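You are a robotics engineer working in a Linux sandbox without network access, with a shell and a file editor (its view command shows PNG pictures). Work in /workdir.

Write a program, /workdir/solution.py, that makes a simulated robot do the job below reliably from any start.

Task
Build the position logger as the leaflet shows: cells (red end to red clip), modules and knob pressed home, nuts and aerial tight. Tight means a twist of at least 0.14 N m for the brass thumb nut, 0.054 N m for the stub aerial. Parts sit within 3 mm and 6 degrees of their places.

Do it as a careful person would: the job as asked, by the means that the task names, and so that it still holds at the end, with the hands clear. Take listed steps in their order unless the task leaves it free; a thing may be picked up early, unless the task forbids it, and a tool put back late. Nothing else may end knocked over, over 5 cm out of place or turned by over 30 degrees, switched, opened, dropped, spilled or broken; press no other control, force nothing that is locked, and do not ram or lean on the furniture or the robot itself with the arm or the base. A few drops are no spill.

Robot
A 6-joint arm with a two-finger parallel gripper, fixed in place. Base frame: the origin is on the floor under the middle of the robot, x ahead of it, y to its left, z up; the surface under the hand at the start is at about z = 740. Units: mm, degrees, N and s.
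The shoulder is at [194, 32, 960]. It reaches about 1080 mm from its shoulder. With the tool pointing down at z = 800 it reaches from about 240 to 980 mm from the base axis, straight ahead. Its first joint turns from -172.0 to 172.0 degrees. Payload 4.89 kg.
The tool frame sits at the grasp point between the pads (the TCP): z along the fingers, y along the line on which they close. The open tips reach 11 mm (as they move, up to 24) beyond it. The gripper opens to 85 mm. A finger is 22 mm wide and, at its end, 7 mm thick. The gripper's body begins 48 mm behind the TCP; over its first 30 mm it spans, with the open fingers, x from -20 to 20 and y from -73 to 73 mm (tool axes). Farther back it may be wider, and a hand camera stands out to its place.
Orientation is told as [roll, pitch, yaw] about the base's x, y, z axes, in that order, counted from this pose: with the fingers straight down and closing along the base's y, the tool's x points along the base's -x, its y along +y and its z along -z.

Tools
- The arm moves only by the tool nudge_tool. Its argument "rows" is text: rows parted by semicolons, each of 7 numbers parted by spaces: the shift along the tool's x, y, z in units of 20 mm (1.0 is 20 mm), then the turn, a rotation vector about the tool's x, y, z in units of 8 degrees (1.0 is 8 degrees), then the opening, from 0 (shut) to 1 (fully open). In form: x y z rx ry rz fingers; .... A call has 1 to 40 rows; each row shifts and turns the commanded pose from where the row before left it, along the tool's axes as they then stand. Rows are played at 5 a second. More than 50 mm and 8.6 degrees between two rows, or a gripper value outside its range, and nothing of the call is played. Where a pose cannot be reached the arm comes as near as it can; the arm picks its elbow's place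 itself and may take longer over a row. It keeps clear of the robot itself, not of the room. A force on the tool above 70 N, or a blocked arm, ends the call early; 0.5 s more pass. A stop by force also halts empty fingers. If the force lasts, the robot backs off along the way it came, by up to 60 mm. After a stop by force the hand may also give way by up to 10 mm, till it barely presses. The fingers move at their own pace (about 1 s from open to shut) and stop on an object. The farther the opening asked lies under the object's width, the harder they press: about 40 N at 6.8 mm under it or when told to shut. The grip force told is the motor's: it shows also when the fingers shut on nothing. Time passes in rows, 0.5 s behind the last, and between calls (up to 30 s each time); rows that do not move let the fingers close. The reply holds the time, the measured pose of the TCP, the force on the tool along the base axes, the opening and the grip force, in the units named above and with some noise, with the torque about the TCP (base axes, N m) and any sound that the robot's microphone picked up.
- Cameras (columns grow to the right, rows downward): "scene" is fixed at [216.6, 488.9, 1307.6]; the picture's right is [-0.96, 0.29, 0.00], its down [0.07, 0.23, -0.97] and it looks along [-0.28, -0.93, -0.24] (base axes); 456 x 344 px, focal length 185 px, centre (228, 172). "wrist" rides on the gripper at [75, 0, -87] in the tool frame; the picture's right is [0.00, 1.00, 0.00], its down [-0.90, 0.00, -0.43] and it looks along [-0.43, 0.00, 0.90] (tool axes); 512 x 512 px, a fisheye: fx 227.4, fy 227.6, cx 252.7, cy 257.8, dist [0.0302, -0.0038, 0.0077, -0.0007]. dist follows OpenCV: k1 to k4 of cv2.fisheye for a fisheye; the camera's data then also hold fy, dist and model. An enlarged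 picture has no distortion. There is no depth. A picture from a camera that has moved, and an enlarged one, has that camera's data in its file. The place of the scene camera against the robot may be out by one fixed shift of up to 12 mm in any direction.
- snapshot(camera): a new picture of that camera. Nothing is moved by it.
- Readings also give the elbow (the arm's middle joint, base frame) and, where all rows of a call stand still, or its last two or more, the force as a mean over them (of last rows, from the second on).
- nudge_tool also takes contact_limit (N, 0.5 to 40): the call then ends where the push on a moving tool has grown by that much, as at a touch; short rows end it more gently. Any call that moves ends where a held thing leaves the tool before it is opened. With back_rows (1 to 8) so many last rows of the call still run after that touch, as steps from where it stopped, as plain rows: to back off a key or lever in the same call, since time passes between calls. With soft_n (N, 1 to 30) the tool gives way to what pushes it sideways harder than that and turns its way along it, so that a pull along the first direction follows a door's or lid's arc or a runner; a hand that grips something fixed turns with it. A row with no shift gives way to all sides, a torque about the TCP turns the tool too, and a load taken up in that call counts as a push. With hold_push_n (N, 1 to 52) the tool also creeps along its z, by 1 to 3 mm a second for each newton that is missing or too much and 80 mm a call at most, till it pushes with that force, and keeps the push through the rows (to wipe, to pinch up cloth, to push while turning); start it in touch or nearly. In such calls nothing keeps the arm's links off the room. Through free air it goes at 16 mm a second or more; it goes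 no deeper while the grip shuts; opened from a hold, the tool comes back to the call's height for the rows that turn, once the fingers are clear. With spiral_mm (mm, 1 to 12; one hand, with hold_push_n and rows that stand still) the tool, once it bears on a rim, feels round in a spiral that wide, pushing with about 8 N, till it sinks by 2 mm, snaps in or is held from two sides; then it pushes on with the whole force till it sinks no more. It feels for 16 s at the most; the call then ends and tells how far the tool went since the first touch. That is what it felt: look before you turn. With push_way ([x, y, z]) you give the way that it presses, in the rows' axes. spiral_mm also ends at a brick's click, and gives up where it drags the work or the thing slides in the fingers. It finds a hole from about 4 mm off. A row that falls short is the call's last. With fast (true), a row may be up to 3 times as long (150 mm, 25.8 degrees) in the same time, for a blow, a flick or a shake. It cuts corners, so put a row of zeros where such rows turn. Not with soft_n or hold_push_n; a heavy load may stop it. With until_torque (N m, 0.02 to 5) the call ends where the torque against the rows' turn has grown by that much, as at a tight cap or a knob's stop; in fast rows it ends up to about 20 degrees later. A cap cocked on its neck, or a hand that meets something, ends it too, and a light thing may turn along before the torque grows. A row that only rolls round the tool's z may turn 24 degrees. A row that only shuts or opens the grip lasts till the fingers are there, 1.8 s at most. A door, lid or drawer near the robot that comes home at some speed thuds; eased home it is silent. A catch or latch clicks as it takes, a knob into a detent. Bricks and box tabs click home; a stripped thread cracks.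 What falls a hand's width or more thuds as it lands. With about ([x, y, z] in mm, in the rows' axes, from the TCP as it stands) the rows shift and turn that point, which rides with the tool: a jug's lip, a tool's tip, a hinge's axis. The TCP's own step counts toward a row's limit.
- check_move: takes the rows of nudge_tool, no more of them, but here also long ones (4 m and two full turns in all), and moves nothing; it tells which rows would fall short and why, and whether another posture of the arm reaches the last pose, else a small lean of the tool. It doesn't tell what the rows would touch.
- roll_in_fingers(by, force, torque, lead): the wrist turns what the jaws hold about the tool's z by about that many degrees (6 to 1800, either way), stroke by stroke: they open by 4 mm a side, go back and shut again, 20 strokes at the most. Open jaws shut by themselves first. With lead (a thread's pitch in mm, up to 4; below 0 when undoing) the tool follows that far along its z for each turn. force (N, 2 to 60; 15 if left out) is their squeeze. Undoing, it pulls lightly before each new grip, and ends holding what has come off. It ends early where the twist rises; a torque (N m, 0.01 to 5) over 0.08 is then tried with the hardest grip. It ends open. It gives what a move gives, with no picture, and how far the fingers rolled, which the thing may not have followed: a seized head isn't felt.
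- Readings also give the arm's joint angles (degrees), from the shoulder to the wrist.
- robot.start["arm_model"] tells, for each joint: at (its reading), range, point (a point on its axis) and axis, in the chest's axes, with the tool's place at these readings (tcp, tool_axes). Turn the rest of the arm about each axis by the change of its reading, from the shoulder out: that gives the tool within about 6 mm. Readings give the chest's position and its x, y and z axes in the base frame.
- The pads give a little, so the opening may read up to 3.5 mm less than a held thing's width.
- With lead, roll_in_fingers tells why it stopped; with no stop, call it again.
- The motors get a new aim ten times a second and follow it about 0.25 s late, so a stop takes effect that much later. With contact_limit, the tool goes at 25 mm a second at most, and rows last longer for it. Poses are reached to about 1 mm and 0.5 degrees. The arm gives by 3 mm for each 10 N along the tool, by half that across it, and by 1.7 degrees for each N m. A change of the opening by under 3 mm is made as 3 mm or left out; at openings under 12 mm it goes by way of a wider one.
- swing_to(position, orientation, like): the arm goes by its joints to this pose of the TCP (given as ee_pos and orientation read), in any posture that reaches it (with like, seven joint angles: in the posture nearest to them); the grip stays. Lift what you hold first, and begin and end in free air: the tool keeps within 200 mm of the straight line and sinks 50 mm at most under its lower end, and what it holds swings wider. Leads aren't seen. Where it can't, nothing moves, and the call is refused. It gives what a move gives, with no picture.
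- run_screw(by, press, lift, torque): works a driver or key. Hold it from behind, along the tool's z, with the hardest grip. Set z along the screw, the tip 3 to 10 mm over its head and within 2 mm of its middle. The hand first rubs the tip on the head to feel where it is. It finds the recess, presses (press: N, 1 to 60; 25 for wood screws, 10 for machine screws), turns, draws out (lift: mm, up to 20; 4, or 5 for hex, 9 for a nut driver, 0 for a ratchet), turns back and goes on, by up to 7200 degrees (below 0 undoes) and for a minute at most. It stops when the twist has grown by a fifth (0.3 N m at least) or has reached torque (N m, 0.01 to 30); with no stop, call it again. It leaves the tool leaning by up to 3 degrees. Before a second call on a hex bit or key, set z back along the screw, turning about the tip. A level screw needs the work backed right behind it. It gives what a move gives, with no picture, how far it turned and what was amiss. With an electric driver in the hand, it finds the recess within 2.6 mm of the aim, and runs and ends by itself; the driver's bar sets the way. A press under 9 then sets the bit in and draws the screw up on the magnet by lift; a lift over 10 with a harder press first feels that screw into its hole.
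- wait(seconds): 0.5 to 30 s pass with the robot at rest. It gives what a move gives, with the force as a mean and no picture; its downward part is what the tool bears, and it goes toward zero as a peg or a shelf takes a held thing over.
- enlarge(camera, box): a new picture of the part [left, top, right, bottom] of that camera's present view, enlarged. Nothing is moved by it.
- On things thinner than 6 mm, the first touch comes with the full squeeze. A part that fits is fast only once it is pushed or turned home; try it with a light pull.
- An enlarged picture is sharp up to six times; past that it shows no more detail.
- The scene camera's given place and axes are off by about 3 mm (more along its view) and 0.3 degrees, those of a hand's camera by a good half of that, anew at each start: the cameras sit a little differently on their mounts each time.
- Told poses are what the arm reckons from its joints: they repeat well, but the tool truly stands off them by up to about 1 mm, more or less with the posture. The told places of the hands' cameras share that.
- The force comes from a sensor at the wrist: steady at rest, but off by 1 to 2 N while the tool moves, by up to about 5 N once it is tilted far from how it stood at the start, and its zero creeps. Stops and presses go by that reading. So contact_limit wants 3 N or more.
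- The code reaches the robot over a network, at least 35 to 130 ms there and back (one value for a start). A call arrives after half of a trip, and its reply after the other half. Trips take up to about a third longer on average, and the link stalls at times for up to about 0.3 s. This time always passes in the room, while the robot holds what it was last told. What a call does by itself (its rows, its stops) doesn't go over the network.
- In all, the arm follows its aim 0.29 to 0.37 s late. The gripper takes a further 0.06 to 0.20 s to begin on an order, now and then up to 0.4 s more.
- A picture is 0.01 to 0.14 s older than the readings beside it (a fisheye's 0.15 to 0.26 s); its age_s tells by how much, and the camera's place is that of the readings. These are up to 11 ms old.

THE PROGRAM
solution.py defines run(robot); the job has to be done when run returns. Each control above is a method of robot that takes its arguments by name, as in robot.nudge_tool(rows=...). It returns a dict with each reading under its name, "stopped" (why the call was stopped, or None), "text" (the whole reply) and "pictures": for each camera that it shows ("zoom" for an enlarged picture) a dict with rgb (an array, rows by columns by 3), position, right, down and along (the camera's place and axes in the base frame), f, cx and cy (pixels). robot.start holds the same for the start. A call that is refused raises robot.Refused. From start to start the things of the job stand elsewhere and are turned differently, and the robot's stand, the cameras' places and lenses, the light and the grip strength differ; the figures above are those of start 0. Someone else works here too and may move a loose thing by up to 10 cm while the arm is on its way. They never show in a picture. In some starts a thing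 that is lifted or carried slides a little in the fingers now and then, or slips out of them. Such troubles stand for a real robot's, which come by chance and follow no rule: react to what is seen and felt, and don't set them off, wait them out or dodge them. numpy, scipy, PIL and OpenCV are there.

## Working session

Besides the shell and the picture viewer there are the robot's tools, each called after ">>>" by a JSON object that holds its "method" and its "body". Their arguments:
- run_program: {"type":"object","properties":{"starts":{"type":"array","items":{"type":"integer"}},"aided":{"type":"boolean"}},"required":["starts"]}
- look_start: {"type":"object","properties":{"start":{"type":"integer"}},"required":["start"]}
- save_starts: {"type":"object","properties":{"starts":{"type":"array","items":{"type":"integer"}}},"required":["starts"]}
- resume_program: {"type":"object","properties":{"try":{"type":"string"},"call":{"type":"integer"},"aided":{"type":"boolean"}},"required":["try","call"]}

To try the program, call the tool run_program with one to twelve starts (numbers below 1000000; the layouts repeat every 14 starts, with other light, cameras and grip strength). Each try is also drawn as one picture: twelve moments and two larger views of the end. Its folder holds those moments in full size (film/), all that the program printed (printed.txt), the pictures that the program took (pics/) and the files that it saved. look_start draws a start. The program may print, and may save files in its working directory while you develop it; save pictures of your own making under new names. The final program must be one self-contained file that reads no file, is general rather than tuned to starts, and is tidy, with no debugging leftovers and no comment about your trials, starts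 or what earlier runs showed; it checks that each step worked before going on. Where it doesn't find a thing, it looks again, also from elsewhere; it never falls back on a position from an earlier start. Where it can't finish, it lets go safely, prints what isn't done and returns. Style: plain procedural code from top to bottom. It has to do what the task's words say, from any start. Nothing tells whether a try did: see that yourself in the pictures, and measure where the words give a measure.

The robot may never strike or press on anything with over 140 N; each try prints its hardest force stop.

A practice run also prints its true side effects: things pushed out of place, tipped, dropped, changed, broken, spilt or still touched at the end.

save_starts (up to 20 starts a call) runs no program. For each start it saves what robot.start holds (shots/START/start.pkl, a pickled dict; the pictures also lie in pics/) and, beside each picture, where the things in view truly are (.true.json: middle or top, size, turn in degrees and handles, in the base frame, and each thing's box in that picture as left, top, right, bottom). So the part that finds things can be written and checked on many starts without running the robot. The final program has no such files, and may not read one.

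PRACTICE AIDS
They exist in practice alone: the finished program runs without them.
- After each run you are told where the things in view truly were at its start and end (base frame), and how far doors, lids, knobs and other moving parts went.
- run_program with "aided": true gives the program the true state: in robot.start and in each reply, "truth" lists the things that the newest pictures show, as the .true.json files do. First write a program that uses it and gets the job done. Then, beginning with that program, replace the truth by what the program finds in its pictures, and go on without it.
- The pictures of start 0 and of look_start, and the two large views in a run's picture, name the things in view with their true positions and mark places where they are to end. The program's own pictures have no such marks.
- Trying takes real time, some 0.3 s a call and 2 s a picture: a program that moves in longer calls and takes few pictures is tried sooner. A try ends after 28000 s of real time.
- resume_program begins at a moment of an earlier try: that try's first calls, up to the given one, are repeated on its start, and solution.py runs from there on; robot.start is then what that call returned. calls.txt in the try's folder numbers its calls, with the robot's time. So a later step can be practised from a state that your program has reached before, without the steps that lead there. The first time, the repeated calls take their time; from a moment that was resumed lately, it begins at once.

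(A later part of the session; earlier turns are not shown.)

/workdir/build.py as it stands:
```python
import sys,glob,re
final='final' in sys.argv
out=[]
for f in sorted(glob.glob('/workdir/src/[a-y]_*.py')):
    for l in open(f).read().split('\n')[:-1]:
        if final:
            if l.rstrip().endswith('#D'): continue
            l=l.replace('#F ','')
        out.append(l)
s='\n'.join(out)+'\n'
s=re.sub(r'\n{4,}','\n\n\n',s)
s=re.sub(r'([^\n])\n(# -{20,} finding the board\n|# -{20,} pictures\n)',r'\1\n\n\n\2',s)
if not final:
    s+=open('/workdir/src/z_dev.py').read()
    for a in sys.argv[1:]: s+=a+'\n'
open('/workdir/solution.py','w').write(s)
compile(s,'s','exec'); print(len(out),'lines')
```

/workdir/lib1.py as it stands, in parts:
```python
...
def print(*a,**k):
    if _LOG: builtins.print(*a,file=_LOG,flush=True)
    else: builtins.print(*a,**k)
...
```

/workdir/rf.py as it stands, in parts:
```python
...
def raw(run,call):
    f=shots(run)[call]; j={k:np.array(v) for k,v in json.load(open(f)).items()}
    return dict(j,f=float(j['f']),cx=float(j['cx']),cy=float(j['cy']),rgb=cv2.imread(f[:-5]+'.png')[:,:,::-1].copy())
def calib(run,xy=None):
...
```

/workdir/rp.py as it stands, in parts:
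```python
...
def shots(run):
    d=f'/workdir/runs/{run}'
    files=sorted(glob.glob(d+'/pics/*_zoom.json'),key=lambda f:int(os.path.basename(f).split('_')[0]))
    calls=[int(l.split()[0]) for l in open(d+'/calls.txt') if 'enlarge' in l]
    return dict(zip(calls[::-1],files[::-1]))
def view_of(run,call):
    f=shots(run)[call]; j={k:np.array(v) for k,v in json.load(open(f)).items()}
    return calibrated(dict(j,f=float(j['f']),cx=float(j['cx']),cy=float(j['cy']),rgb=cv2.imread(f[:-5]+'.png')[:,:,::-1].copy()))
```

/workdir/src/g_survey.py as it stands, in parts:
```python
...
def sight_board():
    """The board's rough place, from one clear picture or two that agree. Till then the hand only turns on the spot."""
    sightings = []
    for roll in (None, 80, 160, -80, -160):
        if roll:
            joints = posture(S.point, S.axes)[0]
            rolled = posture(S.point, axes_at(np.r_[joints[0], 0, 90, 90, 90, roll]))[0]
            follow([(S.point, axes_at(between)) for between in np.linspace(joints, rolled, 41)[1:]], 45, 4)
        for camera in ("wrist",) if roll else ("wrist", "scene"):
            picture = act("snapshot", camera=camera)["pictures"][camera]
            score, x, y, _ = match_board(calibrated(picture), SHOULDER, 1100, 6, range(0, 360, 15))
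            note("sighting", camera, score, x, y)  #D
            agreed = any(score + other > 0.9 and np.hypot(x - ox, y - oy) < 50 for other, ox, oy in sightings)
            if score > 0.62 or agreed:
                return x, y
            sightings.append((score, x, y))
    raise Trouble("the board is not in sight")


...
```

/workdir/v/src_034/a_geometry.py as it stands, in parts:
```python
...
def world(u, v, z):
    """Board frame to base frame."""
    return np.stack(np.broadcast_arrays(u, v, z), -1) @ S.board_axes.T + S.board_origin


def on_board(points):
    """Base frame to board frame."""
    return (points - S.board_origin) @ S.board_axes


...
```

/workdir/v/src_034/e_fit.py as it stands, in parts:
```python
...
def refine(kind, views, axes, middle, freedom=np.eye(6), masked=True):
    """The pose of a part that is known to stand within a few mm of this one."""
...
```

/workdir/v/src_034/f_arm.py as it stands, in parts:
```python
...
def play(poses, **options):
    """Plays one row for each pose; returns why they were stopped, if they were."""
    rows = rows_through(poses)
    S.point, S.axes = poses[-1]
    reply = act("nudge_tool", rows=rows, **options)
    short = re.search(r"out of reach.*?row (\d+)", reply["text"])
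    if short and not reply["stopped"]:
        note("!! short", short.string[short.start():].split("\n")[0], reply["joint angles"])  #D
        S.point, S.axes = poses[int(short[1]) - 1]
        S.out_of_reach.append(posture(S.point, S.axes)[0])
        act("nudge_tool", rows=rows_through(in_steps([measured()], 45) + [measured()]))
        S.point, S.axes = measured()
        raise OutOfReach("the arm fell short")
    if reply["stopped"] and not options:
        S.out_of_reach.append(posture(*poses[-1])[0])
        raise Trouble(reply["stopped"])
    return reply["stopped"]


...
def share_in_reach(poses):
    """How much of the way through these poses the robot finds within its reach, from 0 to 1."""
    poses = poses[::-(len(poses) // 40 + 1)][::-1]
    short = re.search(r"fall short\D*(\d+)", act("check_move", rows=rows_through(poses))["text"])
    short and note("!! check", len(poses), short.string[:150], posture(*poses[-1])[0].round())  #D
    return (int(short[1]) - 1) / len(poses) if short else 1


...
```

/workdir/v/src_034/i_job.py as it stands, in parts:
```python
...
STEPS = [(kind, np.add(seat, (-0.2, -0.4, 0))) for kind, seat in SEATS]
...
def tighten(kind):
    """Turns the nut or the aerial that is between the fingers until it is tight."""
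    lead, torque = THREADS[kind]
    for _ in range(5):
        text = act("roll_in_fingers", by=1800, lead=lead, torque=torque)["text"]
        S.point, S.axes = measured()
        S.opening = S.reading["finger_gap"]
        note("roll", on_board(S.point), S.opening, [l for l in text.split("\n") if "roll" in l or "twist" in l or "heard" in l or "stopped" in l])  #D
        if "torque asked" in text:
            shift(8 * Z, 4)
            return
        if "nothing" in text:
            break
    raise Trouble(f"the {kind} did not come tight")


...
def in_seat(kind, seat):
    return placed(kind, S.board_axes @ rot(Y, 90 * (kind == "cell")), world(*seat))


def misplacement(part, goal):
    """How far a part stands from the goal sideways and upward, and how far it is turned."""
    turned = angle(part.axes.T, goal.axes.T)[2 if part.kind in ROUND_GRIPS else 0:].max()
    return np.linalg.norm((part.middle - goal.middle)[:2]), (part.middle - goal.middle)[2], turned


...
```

```bash
cd /workdir && cat > seq.py <<'E'
import sys,re
from rf import *
run=sys.argv[1]; calib(run)
L=[l.split() for l in open(f'runs/{run}/calls.txt')]
s=''.join({'nudge_tool':'n','enlarge':'e','check_move':'c','wait':'W','roll_in_fingers':'R','snapshot':'s'}[l[3]] for l in L)
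sh=shots(run)
i=0; out=[]
for m in re.finditer(r'((c+n+e)+)|(.)',s):
    if m[1]:
        k=m.end(); v=view_of(run,k); a=v['axes'][2]; p=v['eye']+a*(760-v['eye'][2])/a[2]
        out.append(f" [{m[1].count('e')}L {k} {on_board(p)[:2].round().astype(int).tolist()}] ")
    else: out.append(m[3])
print(''.join(out).replace('] c',']c'))
E
mv seq.py sq.py; python sq.py 034_start212; grep TROUBLE runs/031_start100/out.txt | head -5
```

```text
board None [ 499.82 -409.9    -0.07  269.96] [-0.7  -0.47  0.66 -0.   -0.1  -0.08] [193. 192. 186.]
s [92L 277 [-71, -118]]cnnnnnnnnn [1L 290 [-48, 46]] nnnnnWnnnnnn [7L 324 [-71, -162]]cnnnnnn [1L 334 [34, 46]] nnnnnWnnnnnn [7L 368 [313, -62]]cnnnnnnnn [1L 380 [204, -109]] nnnn [3L 394 [211, -108]]cnnnnnnnnn [1L 407 [63, 0]] nnnnnWnnnnnnnn [7L 443 [206, -213]]cnnnnnnnnnn [1L 457 [201, -109]] nnnn [3L 471 [212, -107]]cnnnnnn [1L 482 [31, 1]] nnnnnWnnnnnnn [7L 517 [129, -36]]cnnnnnnnnn [1L 530 [-22, 1]] nnnnWnnnnnnnn [7L 565 [252, 109]]cnnnnnn [1L 576 [202, -144]] nnn [3L 589 [209, -106]]cnnnnnnnnnn [1L 604 [-50, 1]] nnnnnWnnnnnnnn [7L 640 [214, 0]]cnnnnnn [1L 650 [212, -108]] nnn [6L 672 [212, -116]]cnnnnn [3L 687 [213, -117]]cnnnnnn [3L 703 [213, -117]]cnnnnnn [1L 713 [184, -92]] nnn [3L 726 [213, -99]]cnnnnnnn [1L 737 [48, -47]] nnnnnWnnnnnW [1L 752 [34, -48]] nnnnnWnnnnnnnn [7L 788 [309, 102]]cnnnnnnnnn [1L 801 [234, -107]] nnnn [3L 815 [211, -107]]cnnnnnnnnnn [1L 829 [-6, -48]] nnnnnWnnnnnnnn [7L 865 [184, 106]]cnnnnnnnnn [1L 878 [240, -14]] nnn [3L 891 [205, -47]]cnnnnnn [1L 901 [-53, -46]] nnWnnnnnnn [7L 933 [31, -122]]cnnnnnnnncnnnnnnWnnnnn [7L 977 [59, -121]]cnnnnnnncnnnnnnWnnnnn [7L 1020 [-8, -177]]cnnnnnnnnncnnnnnnWnnnnnn [7L 1066 [218, -174]]cnnnnnnnnnncnnnnnnWnnnnn [10L 1121 [-240, -55]]cnnnnnncnnnnWnnnnn [7L 1161 [71, -182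]]cnnnnnnnnnn [25L 1248 [58, -128]]cnnnnnn [1L 1258 [-88, 66]] nnnnnWnnnnRRRn [7L 1294 [322, -164]]cnnnnnnnnnn [1L 1308 [96, 60]] nnnnnWnnnnRRRn [7L 1344 [15, -221]]cccnn [3L 1358 [20, -232]]cnnnnnnnnn [1L 1371 [-117, -90]] nnnn [3L 1385 [-153, -32]]cnnnnnnnnnn [1L 1399 [101, -58]] nnWnnnnRRRn [7L 1432 [-136, -225]]cccnn [3L 1446 [-128, -233]]cnnnnnnnnn [1L 1459 [-124, -78]] nnn [3L 1472 [-155, -31]]cnnnnnnnnnn [1L 1486 [-88, -57]] nnnnnWnnnnRRRn [7L 1522 [191, -177]]cnnnnnnnnn [1L 1535 [101, 8]] nnnnnWnnnnRRn [7L 1570 [123, -229]]cnnnnnnnnn [1L 1583 [50, -44]] nnnnWnnnnnnn [3L 1605 [46, -22]] nnn
1278 2009s TROUBLE the arm finds no view of the place 
1304 2013s TROUBLE the arm finds no view of the place 
1307 2018s TROUBLE the arm fell short 
1310 2022s TROUBLE the arm fell short 
1313 2025s TROUBLE the arm fell short 
```

```bash
cd /workdir && python - <<'E'
from rf import *
sh=shots('034_start212'); ks=[k for k in sorted(sh) if 630<=k<=753]
ims=[]
for k in ks:
    im=cv2.resize(cv2.imread(sh[k][:-5]+'.png'),(250,250),interpolation=cv2.INTER_AREA); cv2.putText(im,str(k),(5,20),0,0.7,(255,0,255),2); ims.append(im)
while len(ims)%6: ims.append(np.zeros_like(ims[0]))
cv2.imwrite('a.png',np.vstack([np.hstack(ims[i:i+6]) for i in range(0,len(ims),6)]))
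E
```

```text
(no output)
```

View /workdir/a.png

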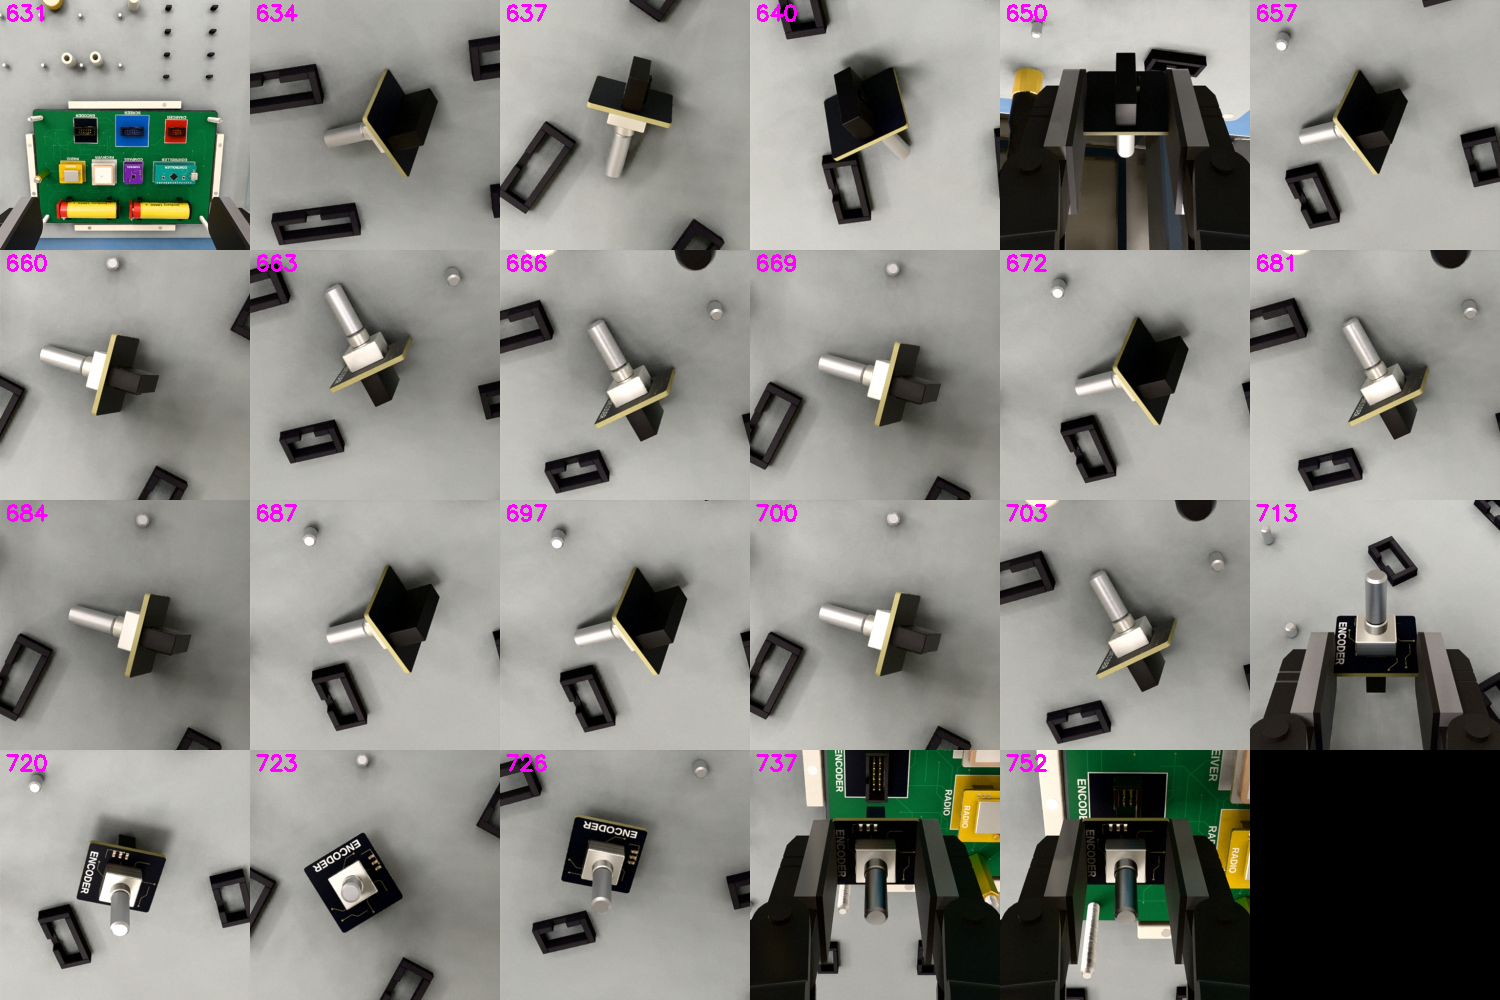

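```bash
cd /workdir && python build.py final && python undefined.py; grep -n "note(\|#D\|#F\|DEV\|NO_OVER\|dev_" solution.py; awk 'length>120' solution.py | wc -l; cp solution.py v/solution_035.py; rm -rf v/src_035; cp -r src v/src_035; diff v/solution_034.py solution.py | head -90; df -h /workdir | tail -1
```

```text
1713 lines
undefined []
unused ['run']
S never set set() S never read set()
0
214c214
<     Returns the share of the frames' points that agree with the fit."""
---
>     At first the frames are sought where each picture by itself shows the board."""
217a218
>     starts = [np.r_[match_board(calibrated(each), guess, 24, 1, guess[3:4])[1:3], guess[2:]] for each in pictures]
222,225c223,231
<     for span in (4.0, 2.0, 1.0):
<         steps = np.linspace(-span, span, 41)
<         seen = []
<         for picture in pictures:
---
>     def misses(values):
>         return [((pixels(values, p, points[good]) - at) * normal).sum(1) for p, good, at, normal in seen]
> 
>     def misfit(values):
>         return np.concatenate(misses(values) + [(values - np.r_[guess[:2], 0, guess[3], np.zeros(6)]) / spread])
> 
>     for span, tolerance in ((4, 5), (4, 2), (2, 1), (1, 0.5)):
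>         steps, seen = np.linspace(-span, span, 41), []
>         for picture, start in zip(pictures, starts):
227c233
<             lines = pixels(guess, picture, points[:, None] + steps[:, None] * across[:, None])
---
>             lines = pixels(start, picture, points[:, None] + steps[:, None] * across[:, None])
232c238
<             along = pixels(guess, picture, points + np.cross(Z, across)) - lines[:, 20]
---
>             along = pixels(start, picture, points + np.cross(Z, across)) - lines[:, 20]
234,245c240,246
< 
<         def misfit(values):
<             errors = [((pixels(values, p, points[good]) - at) * normal).sum(1) for p, good, at, normal in seen]
<             return np.concatenate(errors + [(values - np.r_[guess[:2], 0, guess[3], np.zeros(6)]) / spread])
< 
<         result = least_squares(misfit, guess, loss="cauchy", f_scale=span / 2)
<         guess = result.x
<     share = (abs(result.fun) < 0.8).sum() / len(points) / len(pictures)
<     if share > 0.3:
<         set_board(*guess[:4])
<         S.mount = guess[4:]
<     return share
---
>         guess = least_squares(misfit, guess, loss="cauchy", f_scale=tolerance).x
>         starts = [guess] * len(pictures)
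>     shares = sorted((abs(miss) < 1).sum() / len(points) for miss in misses(guess))
>     if np.mean(shares[:3]) < 0.4:
>         raise Trouble("the board's printed frames do not agree between the views")
>     set_board(*guess[:4])
>     S.mount = guess[4:]
984,986c985
<     share = fit_board(pictures)
<     if share < 0.3:
<         raise Trouble("the board's printed frames do not show clearly")
---
>     fit_board(pictures)
/dev/vda        252G  7.1G   75G   9% /
```

>>> {"method": "run_program", "body": {"starts": [213,216,217,218,219,220,221,227], "aided": false}}

```text
start 213: the program ran to its end; ended at 2957 s after 1613 calls; force stops 0; side effects: none; picture: runs/035_start213/film.png
truly, at the start (base frame, mm): white pillar middle [339.0, -157.0, 752.0], turned 11.0 degrees; white pillar middle [354.0, -116.0, 762.0], turned -18.0 degrees; white pillar middle [337.0, -243.0, 752.0], turned 117.0 degrees; white pillar middle [592.0, -513.0, 762.0], turned 165.0 degrees; clear cover middle [495.0, -95.0, 774.0], turned 0.0 degrees; yellow lithium cell middle [434.0, -240.0, 759.0], turned -90.0 degrees; yellow lithium cell middle [388.0, -240.0, 759.0], turned 90.0 degrees; controller module middle [571.0, -628.0, 748.0], turned 15.0 degrees; compass module middle [577.0, -445.0, 757.0], turned -136.0 degrees; receiver module middle [658.0, -489.0, 748.0], turned -124.0 degrees; radio module middle [579.0, -574.0, 757.0], turned -125.0 degrees; charger module middle [316.0, -425.0, 747.0], turned -1.0 degrees; screen module middle [655.0, -582.0, 747.0], turned 86.0 degrees; encoder module middle [463.0, -646.0, 749.0], turned -20.0 degrees; brass thumb nut middle [444.0, -323.0, 757.0], turned -62.0 degrees; brass thumb nut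 middle [325.0, -213.0, 750.0], turned 93.0 degrees
truly, at the end (base frame, mm): white pillar middle [490.0, -405.0, 772.0], turned 12.0 degrees; white pillar middle [490.0, -214.0, 772.0], turned 44.0 degrees; white pillar middle [610.0, -404.0, 772.0], turned -149.0 degrees; clear cover middle [549.0, -309.0, 796.0], turned -90.0 degrees; yellow lithium cell middle [595.0, -267.0, 771.0], turned -90.0 degrees; yellow lithium cell middle [595.0, -351.0, 771.0], turned -90.0 degrees; controller module middle [551.0, -251.0, 767.0], turned -90.0 degrees; compass module middle [551.0, -299.0, 766.0], turned -90.0 degrees; receiver module middle [551.0, -333.0, 768.0], turned -90.0 degrees; radio module middle [551.0, -370.0, 767.0], turned -90.0 degrees; charger module middle [504.0, -251.0, 767.0], turned -90.0 degrees; screen module middle [503.0, -301.0, 766.0], turned -90.0 degrees; encoder module middle [503.0, -354.0, 779.0], turned -88.0 degrees; brass thumb nut middle [489.0, -214.0, 793.0], turned -51.0 degrees; brass thumb nut middle [609.0, -404.0, 793.0], turned -156.0 degrees; brass thumb nut middle [489.0, -404.0, 793.0], turned 43.0 degrees
Trying again: the part left the fingers
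Trying again: the encoder did not enter its seat
The position logger is built.

start 216: the program ran to its end; ended at 2437 s after 1265 calls; force stops 0; side effects: none; picture: runs/035_start216/film.png
truly, at the start (base frame, mm): white pillar middle [354.0, -428.0, 762.0], turned 56.0 degrees; white pillar middle [457.0, -405.0, 762.0], turned 39.0 degrees; white pillar middle [447.0, -454.0, 762.0], turned 127.0 degrees; clear cover middle [495.0, -195.0, 774.0], turned 0.0 degrees; yellow lithium cell middle [434.0, -340.0, 759.0], turned -90.0 degrees; yellow lithium cell middle [353.0, -254.0, 759.0], turned -114.0 degrees; controller module middle [623.0, -707.0, 758.0], turned 106.0 degrees; compass module middle [623.0, -602.0, 757.0], turned 158.0 degrees; receiver module middle [365.0, -634.0, 758.0], turned 99.0 degrees; radio module middle [576.0, -641.0, 757.0], turned -85.0 degrees; charger module middle [317.0, -580.0, 747.0], turned 138.0 degrees; screen module middle [544.0, -740.0, 747.0], turned 3.0 degrees; encoder module middle [483.0, -742.0, 756.0], turned -44.0 degrees; brass thumb nut middle [349.0, -391.0, 757.0], turned 155.0 degrees; brass thumb nut middle [331.0, -338.0, 750.0], turned 100.0 degrees; brass thumb nut middle [387.0, -316.0, 757.0], turned -135.0 degrees
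truly, at the end (base frame, mm): white pillar middle [490.0, -314.0, 772.0], turned 115.0 degrees; white pillar middle [609.0, -505.0, 772.0], turned -130.0 degrees; white pillar middle [489.0, -504.0, 772.0], turned 5.0 degrees; clear cover middle [549.0, -409.0, 796.0], turned -90.0 degrees; yellow lithium cell middle [596.0, -368.0, 771.0], turned -90.0 degrees; yellow lithium cell middle [595.0, -452.0, 771.0], turned -90.0 degrees; controller module middle [552.0, -352.0, 767.0], turned -90.0 degrees; compass module middle [551.0, -400.0, 766.0], turned -90.0 degrees; receiver module middle [551.0, -434.0, 768.0], turned -90.0 degrees; radio module middle [551.0, -471.0, 767.0], turned -90.0 degrees; charger module middle [504.0, -352.0, 767.0], turned -90.0 degrees; screen module middle [503.0, -402.0, 766.0], turned -90.0 degrees; encoder module middle [503.0, -455.0, 779.0], turned -90.0 degrees; brass thumb nut middle [609.0, -505.0, 793.0], turned 177.0 degrees; brass thumb nut middle [490.0, -315.0, 793.0], turned 103.0 degrees; brass thumb nut middle [489.0, -505.0, 793.0], turned 10.0 degrees
The position logger is built.

start 217: the program ran to its end; ended at 2641 s after 1409 calls; force stops 0; side effects: none; picture: runs/035_start217/film.png
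truly, at the start (base frame, mm): white pillar middle [328.0, -505.0, 745.0], turned 90.0 degrees; white pillar middle [418.0, -602.0, 762.0], turned 14.0 degrees; white pillar middle [351.0, -587.0, 762.0], turned 78.0 degrees; white pillar middle [568.0, -665.0, 762.0], turned 24.0 degrees; clear cover middle [495.0, -295.0, 774.0], turned 0.0 degrees; yellow lithium cell middle [434.0, -440.0, 759.0], turned -90.0 degrees; yellow lithium cell middle [388.0, -440.0, 759.0], turned 90.0 degrees; controller module middle [574.0, -797.0, 758.0], turned -2.0 degrees; compass module middle [576.0, -710.0, 757.0], turned 162.0 degrees; receiver module middle [634.0, -654.0, 758.0], turned -58.0 degrees; charger module middle [507.0, -674.0, 757.0], turned 83.0 degrees; screen module middle [535.0, -755.0, 757.0], turned -90.0 degrees; encoder module middle [444.0, -844.0, 749.0], turned -99.0 degrees; brass thumb nut middle [383.0, -515.0, 757.0], turned -90.0 degrees; brass thumb nut middle [351.0, -427.0, 757.0], turned 98.0 degrees; brass thumb nut middle [383.0, -599.0, 757.0], turned -90.0 degrees
truly, at the end (base frame, mm): white pillar middle [489.0, -604.0, 772.0], turned -136.0 degrees; white pillar middle [609.0, -605.0, 772.0], turned 120.0 degrees; white pillar middle [489.0, -414.0, 772.0], turned -161.0 degrees; white pillar middle [609.0, -415.0, 772.0], turned 39.0 degrees; clear cover middle [550.0, -509.0, 796.0], turned -90.0 degrees; yellow lithium cell middle [596.0, -467.0, 771.0], turned -90.0 degrees; yellow lithium cell middle [595.0, -551.0, 771.0], turned -90.0 degrees; controller module middle [552.0, -451.0, 767.0], turned -90.0 degrees; compass module middle [551.0, -500.0, 766.0], turned -90.0 degrees; receiver module middle [551.0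, -534.0, 768.0], turned -90.0 degrees; radio module middle [551.0, -571.0, 767.0], turned -90.0 degrees; charger module middle [504.0, -451.0, 767.0], turned -90.0 degrees; screen module middle [503.0, -501.0, 766.0], turned -90.0 degrees; encoder module middle [503.0, -555.0, 779.0], turned -90.0 degrees; brass thumb nut middle [610.0, -415.0, 793.0], turned -47.0 degrees; brass thumb nut middle [489.0, -604.0, 793.0], turned 143.0 degrees
The position logger is built.

start 218: the program ran to its end; ended at 2614 s after 1361 calls; force stops 0; side effects: none; picture: runs/035_start218/film.png
truly, at the start (base frame, mm): white pillar middle [412.0, -428.0, 762.0], turned 158.0 degrees; white pillar middle [442.0, -450.0, 762.0], turned -96.0 degrees; white pillar middle [433.0, -499.0, 762.0], turned -90.0 degrees; white pillar middle [624.0, -577.0, 762.0], turned 91.0 degrees; clear cover middle [495.0, -195.0, 774.0], turned 0.0 degrees; yellow lithium cell middle [434.0, -340.0, 759.0], turned -90.0 degrees; yellow lithium cell middle [330.0, -367.0, 756.0], turned -166.0 degrees; controller module middle [642.0, -701.0, 758.0], turned 25.0 degrees; compass module middle [495.0, -539.0, 757.0], turned 174.0 degrees; receiver module middle [513.0, -594.0, 758.0], turned 126.0 degrees; radio module middle [464.0, -731.0, 747.0], turned 162.0 degrees; charger module middle [332.0, -549.0, 747.0], turned -157.0 degrees; screen module middle [622.0, -643.0, 757.0], turned -5.0 degrees; encoder module middle [588.0, -694.0, 759.0], turned -26.0 degrees; brass thumb nut middle [333.0, -257.0, 750.0], turned -101.0 degrees; brass thumb nut middle [383.0, -457.0, 757.0], turned -90.0 degrees
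truly, at the end (base frame, mm): white pillar middle [609.0, -505.0, 772.0], turned -156.0 degrees; white pillar middle [490.0, -505.0, 772.0], turned -46.0 degrees; white pillar middle [490.0, -314.0, 772.0], turned 132.0 degrees; clear cover middle [549.0, -409.0, 796.0], turned -90.0 degrees; yellow lithium cell middle [595.0, -368.0, 771.0], turned -90.0 degrees; yellow lithium cell middle [595.0, -452.0, 771.0], turned -90.0 degrees; controller module middle [551.0, -352.0, 767.0], turned -90.0 degrees; compass module middle [551.0, -400.0, 766.0], turned -90.0 degrees; receiver module middle [551.0, -434.0, 768.0], turned -90.0 degrees; radio module middle [551.0, -471.0, 767.0], turned -90.0 degrees; charger module middle [504.0, -352.0, 767.0], turned -90.0 degrees; screen module middle [503.0, -402.0, 767.0], turned -90.0 degrees; encoder module middle [503.0, -455.0, 779.0], turned -88.0 degrees; brass thumb nut middle [489.0, -315.0, 793.0], turned 14.0 degrees; brass thumb nut middle [609.0, -315.0, 793.0], turned -48.0 degrees; brass thumb nut middle [609.0, -505.0, 793.0], turned -71.0 degrees
The position logger is built.

start 219: the program ran to its end; ended at 2610 s after 1360 calls; force stops 0; side effects: none; picture: runs/035_start219/film.png
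truly, at the start (base frame, mm): white pillar middle [505.0, -386.0, 762.0], turned -167.0 degrees; white pillar middle [436.0, -424.0, 752.0], turned 69.0 degrees; clear cover middle [595.0, -195.0, 774.0], turned 0.0 degrees; yellow lithium cell middle [534.0, -340.0, 759.0], turned -90.0 degrees; yellow lithium cell middle [450.0, -316.0, 759.0], turned 55.0 degrees; controller module middle [683.0, -754.0, 748.0], turned -107.0 degrees; compass module middle [416.0, -594.0, 747.0], turned 35.0 degrees; receiver module middle [562.0, -594.0, 758.0], turned -86.0 degrees; radio module middle [763.0, -706.0, 747.0], turned 27.0 degrees; charger module middle [706.0, -611.0, 757.0], turned -44.0 degrees; screen module middle [594.0, -685.0, 757.0], turned 102.0 degrees; encoder module middle [525.0, -666.0, 759.0], turned 93.0 degrees; brass thumb nut middle [430.0, -457.0, 749.0], turned 112.0 degrees; brass thumb nut middle [483.0, -457.0, 757.0], turned -90.0 degrees; brass thumb nut middle [540.0, -400.0, 757.0], turned -37.0 degrees; brass thumb nut middle [448.0, -521.0, 757.0], turned -117.0 degrees
truly, at the end (base frame, mm): white pillar middle [709.0, -505.0, 772.0], turned -107.0 degrees; white pillar middle [590.0, -505.0, 772.0], turned 99.0 degrees; white pillar middle [589.0, -315.0, 772.0], turned -133.0 degrees; clear cover middle [650.0, -410.0, 796.0], turned -90.0 degrees; yellow lithium cell middle [695.0, -368.0, 771.0], turned -90.0 degrees; yellow lithium cell middle [695.0, -452.0, 771.0], turned -90.0 degrees; controller module middle [651.0, -352.0, 767.0], turned -90.0 degrees; compass module middle [651.0, -400.0, 766.0], turned -90.0 degrees; receiver module middle [651.0, -434.0, 768.0], turned -90.0 degrees; radio module middle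 [651.0, -471.0, 767.0], turned -90.0 degrees; charger module middle [604.0, -352.0, 768.0], turned -90.0 degrees; screen module middle [603.0, -402.0, 766.0], turned -90.0 degrees; encoder module middle [603.0, -455.0, 779.0], turned -90.0 degrees; brass thumb nut middle [589.0, -315.0, 793.0], turned -153.0 degrees; brass thumb nut middle [709.0, -505.0, 793.0], turned -63.0 degrees; brass thumb nut middle [589.0, -505.0, 793.0], turned -77.0 degrees
The position logger is built.

start 220: the program ran to its end; ended at 2598 s after 1396 calls; force stops 0; side effects: none; picture: runs/035_start220/film.png
truly, at the start (base frame, mm): white pillar middle [428.0, -497.0, 745.0], turned 93.0 degrees; white pillar middle [512.0, -436.0, 762.0], turned -112.0 degrees; white pillar middle [556.0, -424.0, 762.0], turned 142.0 degrees; white pillar middle [431.0, -571.0, 752.0], turned 72.0 degrees; clear cover middle [595.0, -195.0, 774.0], turned 0.0 degrees; yellow lithium cell middle [534.0, -340.0, 759.0], turned -90.0 degrees; yellow lithium cell middle [454.0, -318.0, 759.0], turned -75.0 degrees; controller module middle [762.0, -673.0, 748.0], turned -32.0 degrees; compass module middle [740.0, -616.0, 757.0], turned -113.0 degrees; receiver module middle [708.0, -546.0, 758.0], turned -152.0 degrees; radio module middle [578.0, -716.0, 757.0], turned 139.0 degrees; charger module middle [473.0, -715.0, 757.0], turned 163.0 degrees; brass thumb nut middle [436.0, -386.0, 749.0], turned 60.0 degrees; brass thumb nut middle [484.0, -401.0, 757.0], turned 149.0 degrees; brass thumb nut middle [431.0, -434.0, 750.0], turned -173.0 degrees; brass thumb nut middle [666.0, -572.0, 757.0], turned 80.0 degrees
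truly, at the end (base frame, mm): white pillar middle [590.0, -504.0, 772.0], turned -150.0 degrees; white pillar middle [710.0, -505.0, 772.0], turned 93.0 degrees; white pillar middle [590.0, -315.0, 772.0], turned -152.0 degrees; clear cover middle [650.0, -409.0, 796.0], turned -90.0 degrees; yellow lithium cell middle [696.0, -368.0, 771.0], turned -90.0 degrees; yellow lithium cell middle [695.0, -452.0, 771.0], turned -90.0 degrees; controller module middle [652.0, -352.0, 767.0], turned -90.0 degrees; compass module middle [652.0, -400.0, 766.0], turned -90.0 degrees; receiver module middle [651.0, -434.0, 768.0], turned -89.0 degrees; radio module middle [651.0, -471.0, 767.0], turned -90.0 degrees; charger module middle [604.0, -351.0, 767.0], turned -90.0 degrees; screen module middle [604.0, -402.0, 767.0], turned -90.0 degrees; encoder module middle [603.0, -455.0, 779.0], turned -89.0 degrees; brass thumb nut middle [589.0, -505.0, 793.0], turned 102.0 degrees; brass thumb nut middle [709.0, -505.0, 793.0], turned 171.0 degrees; brass thumb nut middle [590.0, -315.0, 793.0], turned -109.0 degrees
The position logger is built.

start 221: the program ran to its end; ended at 2729 s after 1467 calls; force stops 0; side effects: none; picture: runs/035_start221/film.png
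truly, at the start (base frame, mm): white pillar middle [346.0, -500.0, 762.0], turned 10.0 degrees; white pillar middle [406.0, -546.0, 762.0], turned -92.0 degrees; clear cover middle [495.0, -295.0, 774.0], turned 0.0 degrees; yellow lithium cell middle [434.0, -440.0, 759.0], turned -90.0 degrees; yellow lithium cell middle [388.0, -440.0, 759.0], turned 90.0 degrees; controller module middle [433.0, -849.0, 748.0], turned 22.0 degrees; receiver module middle [383.0, -729.0, 758.0], turned -93.0 degrees; radio module middle [387.0, -803.0, 757.0], turned -22.0 degrees; charger module middle [321.0, -679.0, 747.0], turned 7.0 degrees; screen module middle [659.0, -757.0, 747.0], turned 176.0 degrees; encoder module middle [634.0, -807.0, 759.0], turned 107.0 degrees; brass thumb nut middle [439.0, -572.0, 757.0], turned 121.0 degrees; brass thumb nut middle [335.0, -568.0, 749.0], turned 76.0 degrees; brass thumb nut middle [400.0, -587.0, 757.0], turned 120.0 degrees; brass thumb nut middle [349.0, -629.0, 757.0], turned 75.0 degrees; black knob middle [561.0, -673.0, 758.0], turned 112.0 degrees
truly, at the end (base frame, mm): white pillar middle [491.0, -414.0, 772.0], turned -13.0 degrees; white pillar middle [489.0, -603.0, 772.0], turned 73.0 degrees; white pillar middle [611.0, -414.0, 772.0], turned -67.0 degrees; white pillar middle [610.0, -605.0, 772.0], turned 2.0 degrees; clear cover middle [550.0, -510.0, 796.0], turned -90.0 degrees; yellow lithium cell middle [596.0, -468.0, 771.0], turned -91.0 degrees; yellow lithium cell middle [596.0, -552.0, 771.0], turned -90.0 degrees; controller module middle [552.0, -451.0, 767.0], turned -90.0 degrees; compass module middle [552.0, -500.0, 766.0], turned -90.0 degrees; receiver module middle [552.0, -534.0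, 768.0], turned -90.0 degrees; radio module middle [551.0, -571.0, 767.0], turned -90.0 degrees; charger module middle [504.0, -451.0, 767.0], turned -90.0 degrees; screen module middle [504.0, -501.0, 766.0], turned -90.0 degrees; encoder module middle [503.0, -554.0, 779.0], turned -90.0 degrees; brass thumb nut middle [610.0, -415.0, 793.0], turned 164.0 degrees; brass thumb nut middle [490.0, -414.0, 793.0], turned 128.0 degrees
Trying again: the part left the fingers
The position logger is built.

start 227: the program ran to its end; ended at 3034 s after 1749 calls; force stops 0; side effects: none; picture: runs/035_start227/film.png
truly, at the start (base frame, mm): white pillar middle [339.0, -157.0, 752.0], turned 11.0 degrees; white pillar middle [354.0, -116.0, 762.0], turned -19.0 degrees; white pillar middle [337.0, -243.0, 752.0], turned 117.0 degrees; white pillar middle [592.0, -513.0, 762.0], turned 165.0 degrees; clear cover middle [495.0, -95.0, 774.0], turned 0.0 degrees; yellow lithium cell middle [434.0, -240.0, 759.0], turned -90.0 degrees; yellow lithium cell middle [388.0, -240.0, 759.0], turned 90.0 degrees; controller module middle [571.0, -628.0, 748.0], turned 15.0 degrees; compass module middle [577.0, -445.0, 757.0], turned -136.0 degrees; receiver module middle [658.0, -489.0, 748.0], turned -124.0 degrees; radio module middle [579.0, -574.0, 757.0], turned -125.0 degrees; charger module middle [316.0, -425.0, 747.0], turned -1.0 degrees; screen module middle [655.0, -582.0, 747.0], turned 86.0 degrees; brass thumb nut middle [444.0, -323.0, 757.0], turned -62.0 degrees; brass thumb nut middle [325.0, -213.0, 750.0], turned 93.0 degrees; brass thumb nut middle [334.0, -327.0, 747.0], turned 139.0 degrees
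truly, at the end (base frame, mm): white pillar middle [491.0, -405.0, 772.0], turned 14.0 degrees; white pillar middle [491.0, -214.0, 772.0], turned 41.0 degrees; white pillar middle [611.0, -405.0, 772.0], turned 136.0 degrees; clear cover middle [551.0, -310.0, 796.0], turned -90.0 degrees; yellow lithium cell middle [597.0, -268.0, 771.0], turned -90.0 degrees; yellow lithium cell middle [596.0, -352.0, 771.0], turned -90.0 degrees; controller module middle [553.0, -252.0, 767.0], turned -90.0 degrees; compass module middle [552.0, -300.0, 766.0], turned -90.0 degrees; receiver module middle [552.0, -334.0, 768.0], turned -90.0 degrees; radio module middle [552.0, -371.0, 767.0], turned -89.0 degrees; charger module middle [505.0, -252.0, 767.0], turned -90.0 degrees; screen module middle [504.0, -302.0, 766.0], turned -90.0 degrees; encoder module middle [505.0, -355.0, 779.0], turned -89.0 degrees; brass thumb nut middle [491.0, -215.0, 793.0], turned -67.0 degrees; brass thumb nut middle [610.0, -405.0, 793.0], turned -169.0 degrees; brass thumb nut middle [490.0, -405.0, 793.0], turned 57.0 degrees
Trying again: the part left the fingers
Trying again: the part left the fingers
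Trying again: the part left the fingers
The position logger is built.
```

```bash
cd /workdir && python sq.py 035_start219; cat > ends.py <<'E'
"""measures the last six checks (4 nuts, aerial, knob) and shows the aerial and knob"""
import sys
from rf import *
import rf
def calib2(run):
    sh=sorted(shots(run)); v=raw(run,sh[1]); a=v['along']; p=v['position']+a*(760-v['position'][2])/a[2]
    calib(run,p[:2])
rows=[]
for run in sys.argv[1:]:
    calib2(run)
    L=[l.split() for l in open(f'runs/{run}/calls.txt')]
    s=''.join({'nudge_tool':'n','enlarge':'e','check_move':'c','wait':'W','roll_in_fingers':'R','snapshot':'s'}[l[3]] for l in L)
    sh=sorted(shots(run))
    ends=[m.end() for m in re.finditer('R+',s)]
    sets=[[k for k in sh if k>e][:3] for e in ends]+[sh[-3:]]
    out=[];ims=[]
    for calls in sets:
        views=[view_of(run,c) for c in calls]
        a=views[1]['axes'][2]; p=views[1]['eye']+a*(795-views[1]['eye'][2])/a[2]
        kind,seat=min(STEPS[14:],key=lambda st:np.linalg.norm((world(*st[1])-p)[:2]))
        goal=in_seat(kind,seat); seen=refine(kind,views,goal.axes,goal.middle)
        m=misplacement(seen,goal); out.append(f"{kind} {m[0]:.1f}/{m[1]:+.1f}/{m[2]:.0f}deg e{seen.edge:.2f}")
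        if kind!='nut': last=cv2.resize(views[0]['rgb'][:,:,::-1],(240,240),interpolation=cv2.INTER_AREA); cv2.putText(last,run[-3:],(5,20),0,0.7,(255,0,255),2); ims.append(last)
    print('  ',run,'; '.join(out))
    rows.append(np.vstack(ims[-2:]))
cv2.imwrite('a.png',np.hstack(rows))
E
python ends.py 035_start{213,216,217,218,219,220,221,227} | grep -v ^board
```

```text
board None [ 650.08 -410.05   -0.67  269.94] [ 0.83 -2.19  3.69  0.01 -0.04  0.01] [154.  158.5 151. ]
ss [98L 296 [-71, -120]]cnnnnnnnnn [1L 309 [-51, 47]] nnnnnWnnnnnn [7L 343 [-97, -200]]cnnnnnnn [1L 354 [32, 47]] nnnnnWnnnnnn [7L 388 [281, 114]]cnnnnnnnnn [1L 401 [83, -169]] nnn [3L 414 [106, -141]]cnnnnnnnnn [1L 427 [59, 2]] nnnnnWnnnnnnn [7L 462 [181, -87]]cnnnnnnnn [1L 474 [23, 2]] nnnnWnnnnnnn [7L 508 [173, -230]]cnnnnnnnnn [1L 521 [-20, 2]] nnnnnWnnnnnnn [7L 556 [332, 35]]cnnnnnnnnn [1L 569 [217, -98]] nnn [3L 582 [208, -108]]cnnnnnnnn [1L 594 [-68, 2]] nnnnnWnnnnnnnn [7L 630 [254, -124]]cnnnnnnnnn [1L 643 [188, -82]] nnn [3L 656 [211, -103]]cnnnnnnnnn [1L 669 [45, -45]] nnnnnWnnnnnnnn [7L 705 [270, -54]]cnnnnnnn [1L 717 [-9, -48]] nnnnnWnnnnnnnn [7L 753 [197, 57]]cnnnnnnnnn [1L 766 [-65, -47]] nnnnnWnnnnnn [7L 800 [21, -130]]cnnnnnnnnnncnnnnnnWnnnnn [7L 846 [-25, -145]]cnnnnnnnnnncnnnnnnWnnnnnnn [7L 894 [5, -213]]cnnnnnnnnnncnnnnnnWnnnnn [7L 940 [182, 121]]cnnnnnnnnncnnnn [3L 965 [211, -107]]cnnnnnnncnnnWnnnnnn [10L 1015 [-241, -58]]cnnnnnncnnnWnnnnn [7L 1054 [-15, -109]]cnnnnnnnnnn [1L 1068 [-95, 61]] nnnnnWnnnnRRRn [7L 1104 [43, -167]]cnnnnnnnnnn [1L 1118 [96, 62]] nnnnWnnnnRRRn [7L 1153 [106, -201]]cnnnnnnn [1L 1164 [95, -59]] nnWnnnnRRRn [7L 1197 [38, -217]]cnnnnnnnnn [1L 1210 [-140, -10]] nnn [3L 1223 [-149, -36]]cnnnnnnnnnn [1L 1237 [-92, -57]] nnnnnWnnnnRRRn [7L 1273 [190, -173]]cnnnnnnnnnn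 [1L 1287 [98, 8]] nnnnWnnnnRRn [7L 1321 [233, -201]]cnnnnnnnnn [1L 1334 [50, -42]] nnnnnWnnnnnnn [3L 1357 [43, -25]] nnnTraceback (most recent call last):
  File "/workdir/ends.py", line 10, in <module>
    calib2(run)
    ~~~~~~^^^^^
  File "/workdir/ends.py", line 7, in calib2
    calib(run,p[:2])
    ~~~~~^^^^^^^^^^^
  File "/workdir/rf.py", line 14, in calib
    if xy: x,y=xy
       ^^
ValueError: The truth value of an array with more than one element is ambiguous. Use a.any() or a.all()
```

View /workdir/a.png

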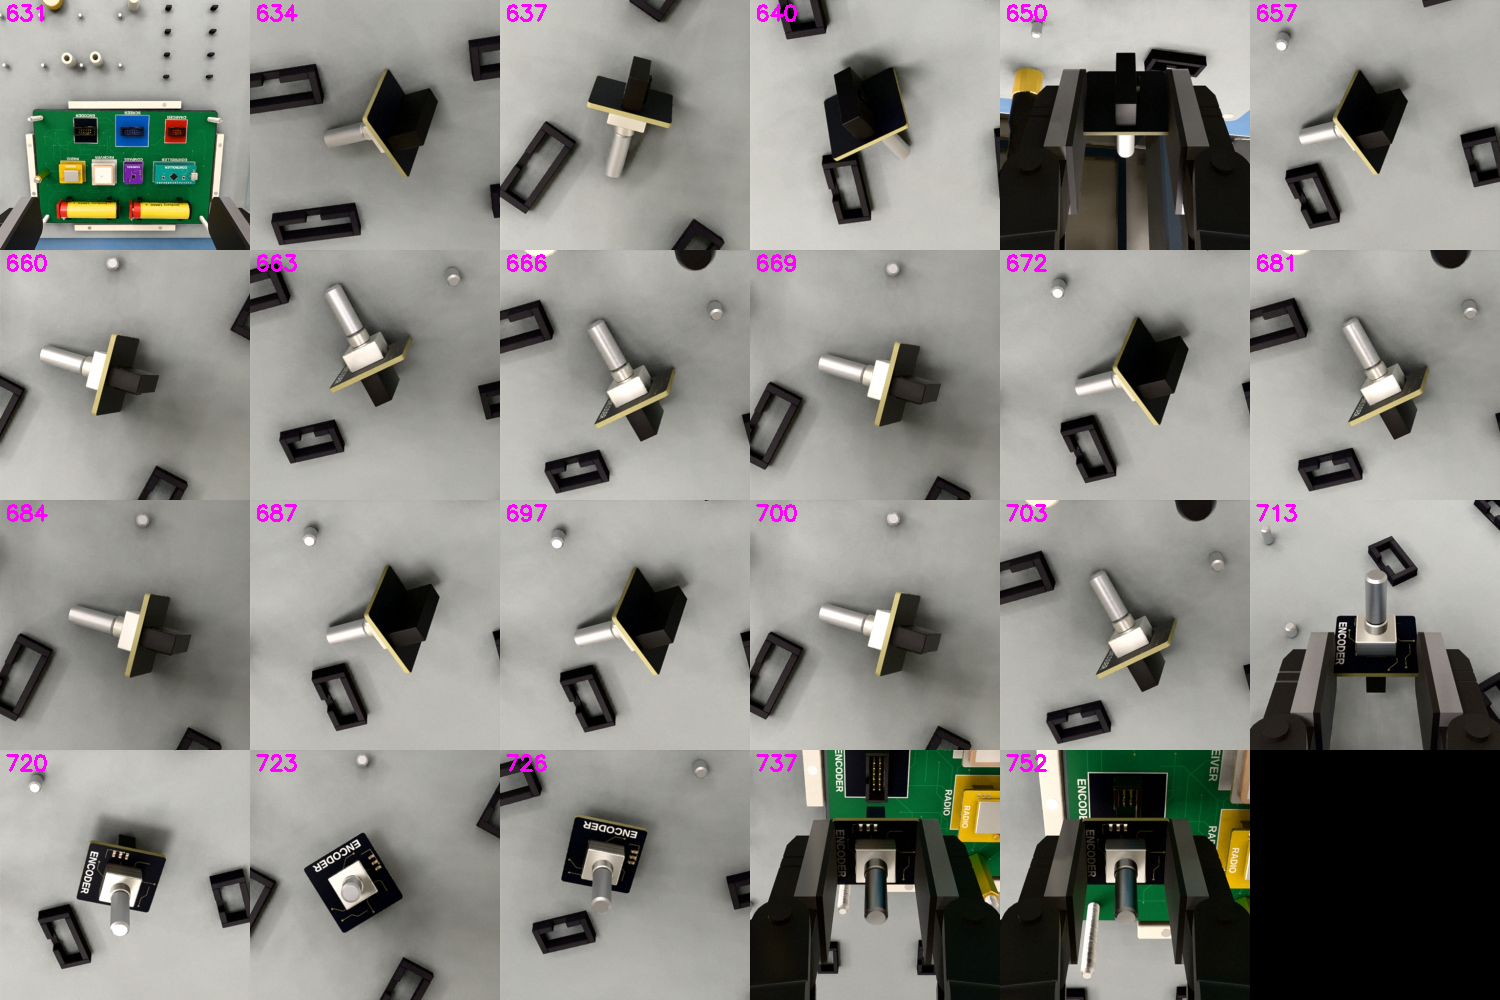

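```bash
cd /workdir && sed -i 's/    if xy: x,y=xy/    if xy is not None: x,y=xy/' rf.py && rm a.png && python ends.py 035_start{213,216,217,218,219,220,221,227} | grep -v ^board
```

```text
   035_start213 nut 0.3/-0.2/2deg e0.53; nut 0.3/-0.3/1deg e0.54; nut 0.8/-0.3/2deg e0.52; nut 0.8/+0.2/1deg e0.51; aerial 0.2/-0.2/1deg e0.50; knob 0.4/-0.1/1deg e0.56
   035_start216 nut 1.3/-0.2/2deg e0.56; nut 0.4/-0.1/1deg e0.56; nut 1.1/-0.0/1deg e0.55; nut 0.7/-0.3/2deg e0.54; aerial 0.4/+0.1/1deg e0.50; knob 0.4/+0.0/1deg e0.54
   035_start217 nut 0.6/+0.2/0deg e0.55; nut 0.2/+0.4/2deg e0.53; nut 1.1/+0.3/1deg e0.54; nut 0.8/+0.6/1deg e0.53; aerial 0.2/+0.4/0deg e0.51; knob 0.3/+0.5/1deg e0.51
   035_start218 nut 0.2/-0.9/4deg e0.50; nut 0.7/-0.5/4deg e0.54; nut 0.9/+0.2/0deg e0.57; nut 0.3/-0.4/1deg e0.54; aerial 0.2/-0.7/1deg e0.51; knob 0.5/-0.2/1deg e0.57
   035_start219 nut 0.7/+0.1/1deg e0.56; nut 0.3/-0.0/1deg e0.54; nut 0.4/+0.1/2deg e0.54; nut 0.4/+0.0/0deg e0.51; aerial 0.5/+0.1/1deg e0.50; knob 0.2/+0.1/1deg e0.55
   035_start220 nut 0.7/-0.2/1deg e0.57; nut 0.7/-0.3/2deg e0.54; nut 1.1/-0.2/2deg e0.53; nut 0.6/-0.1/4deg e0.54; aerial 0.4/-0.4/1deg e0.51; knob 0.3/-0.1/1deg e0.51
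   035_start221 nut 0.7/-0.2/1deg e0.56; nut 0.6/-0.6/1deg e0.54; nut 0.5/-0.2/1deg e0.58; nut 1.0/-0.4/1deg e0.56; aerial 0.1/-0.3/1deg e0.51; knob 0.6/-0.3/1deg e0.52
   035_start227 nut 0.6/-0.0/3deg e0.56; nut 0.8/+0.1/1deg e0.54; nut 1.2/-0.1/1deg e0.53; nut 0.1/+0.0/1deg e0.51; aerial 1.4/-0.1/0deg e0.49; knob 1.6/+0.1/1deg e0.56
```

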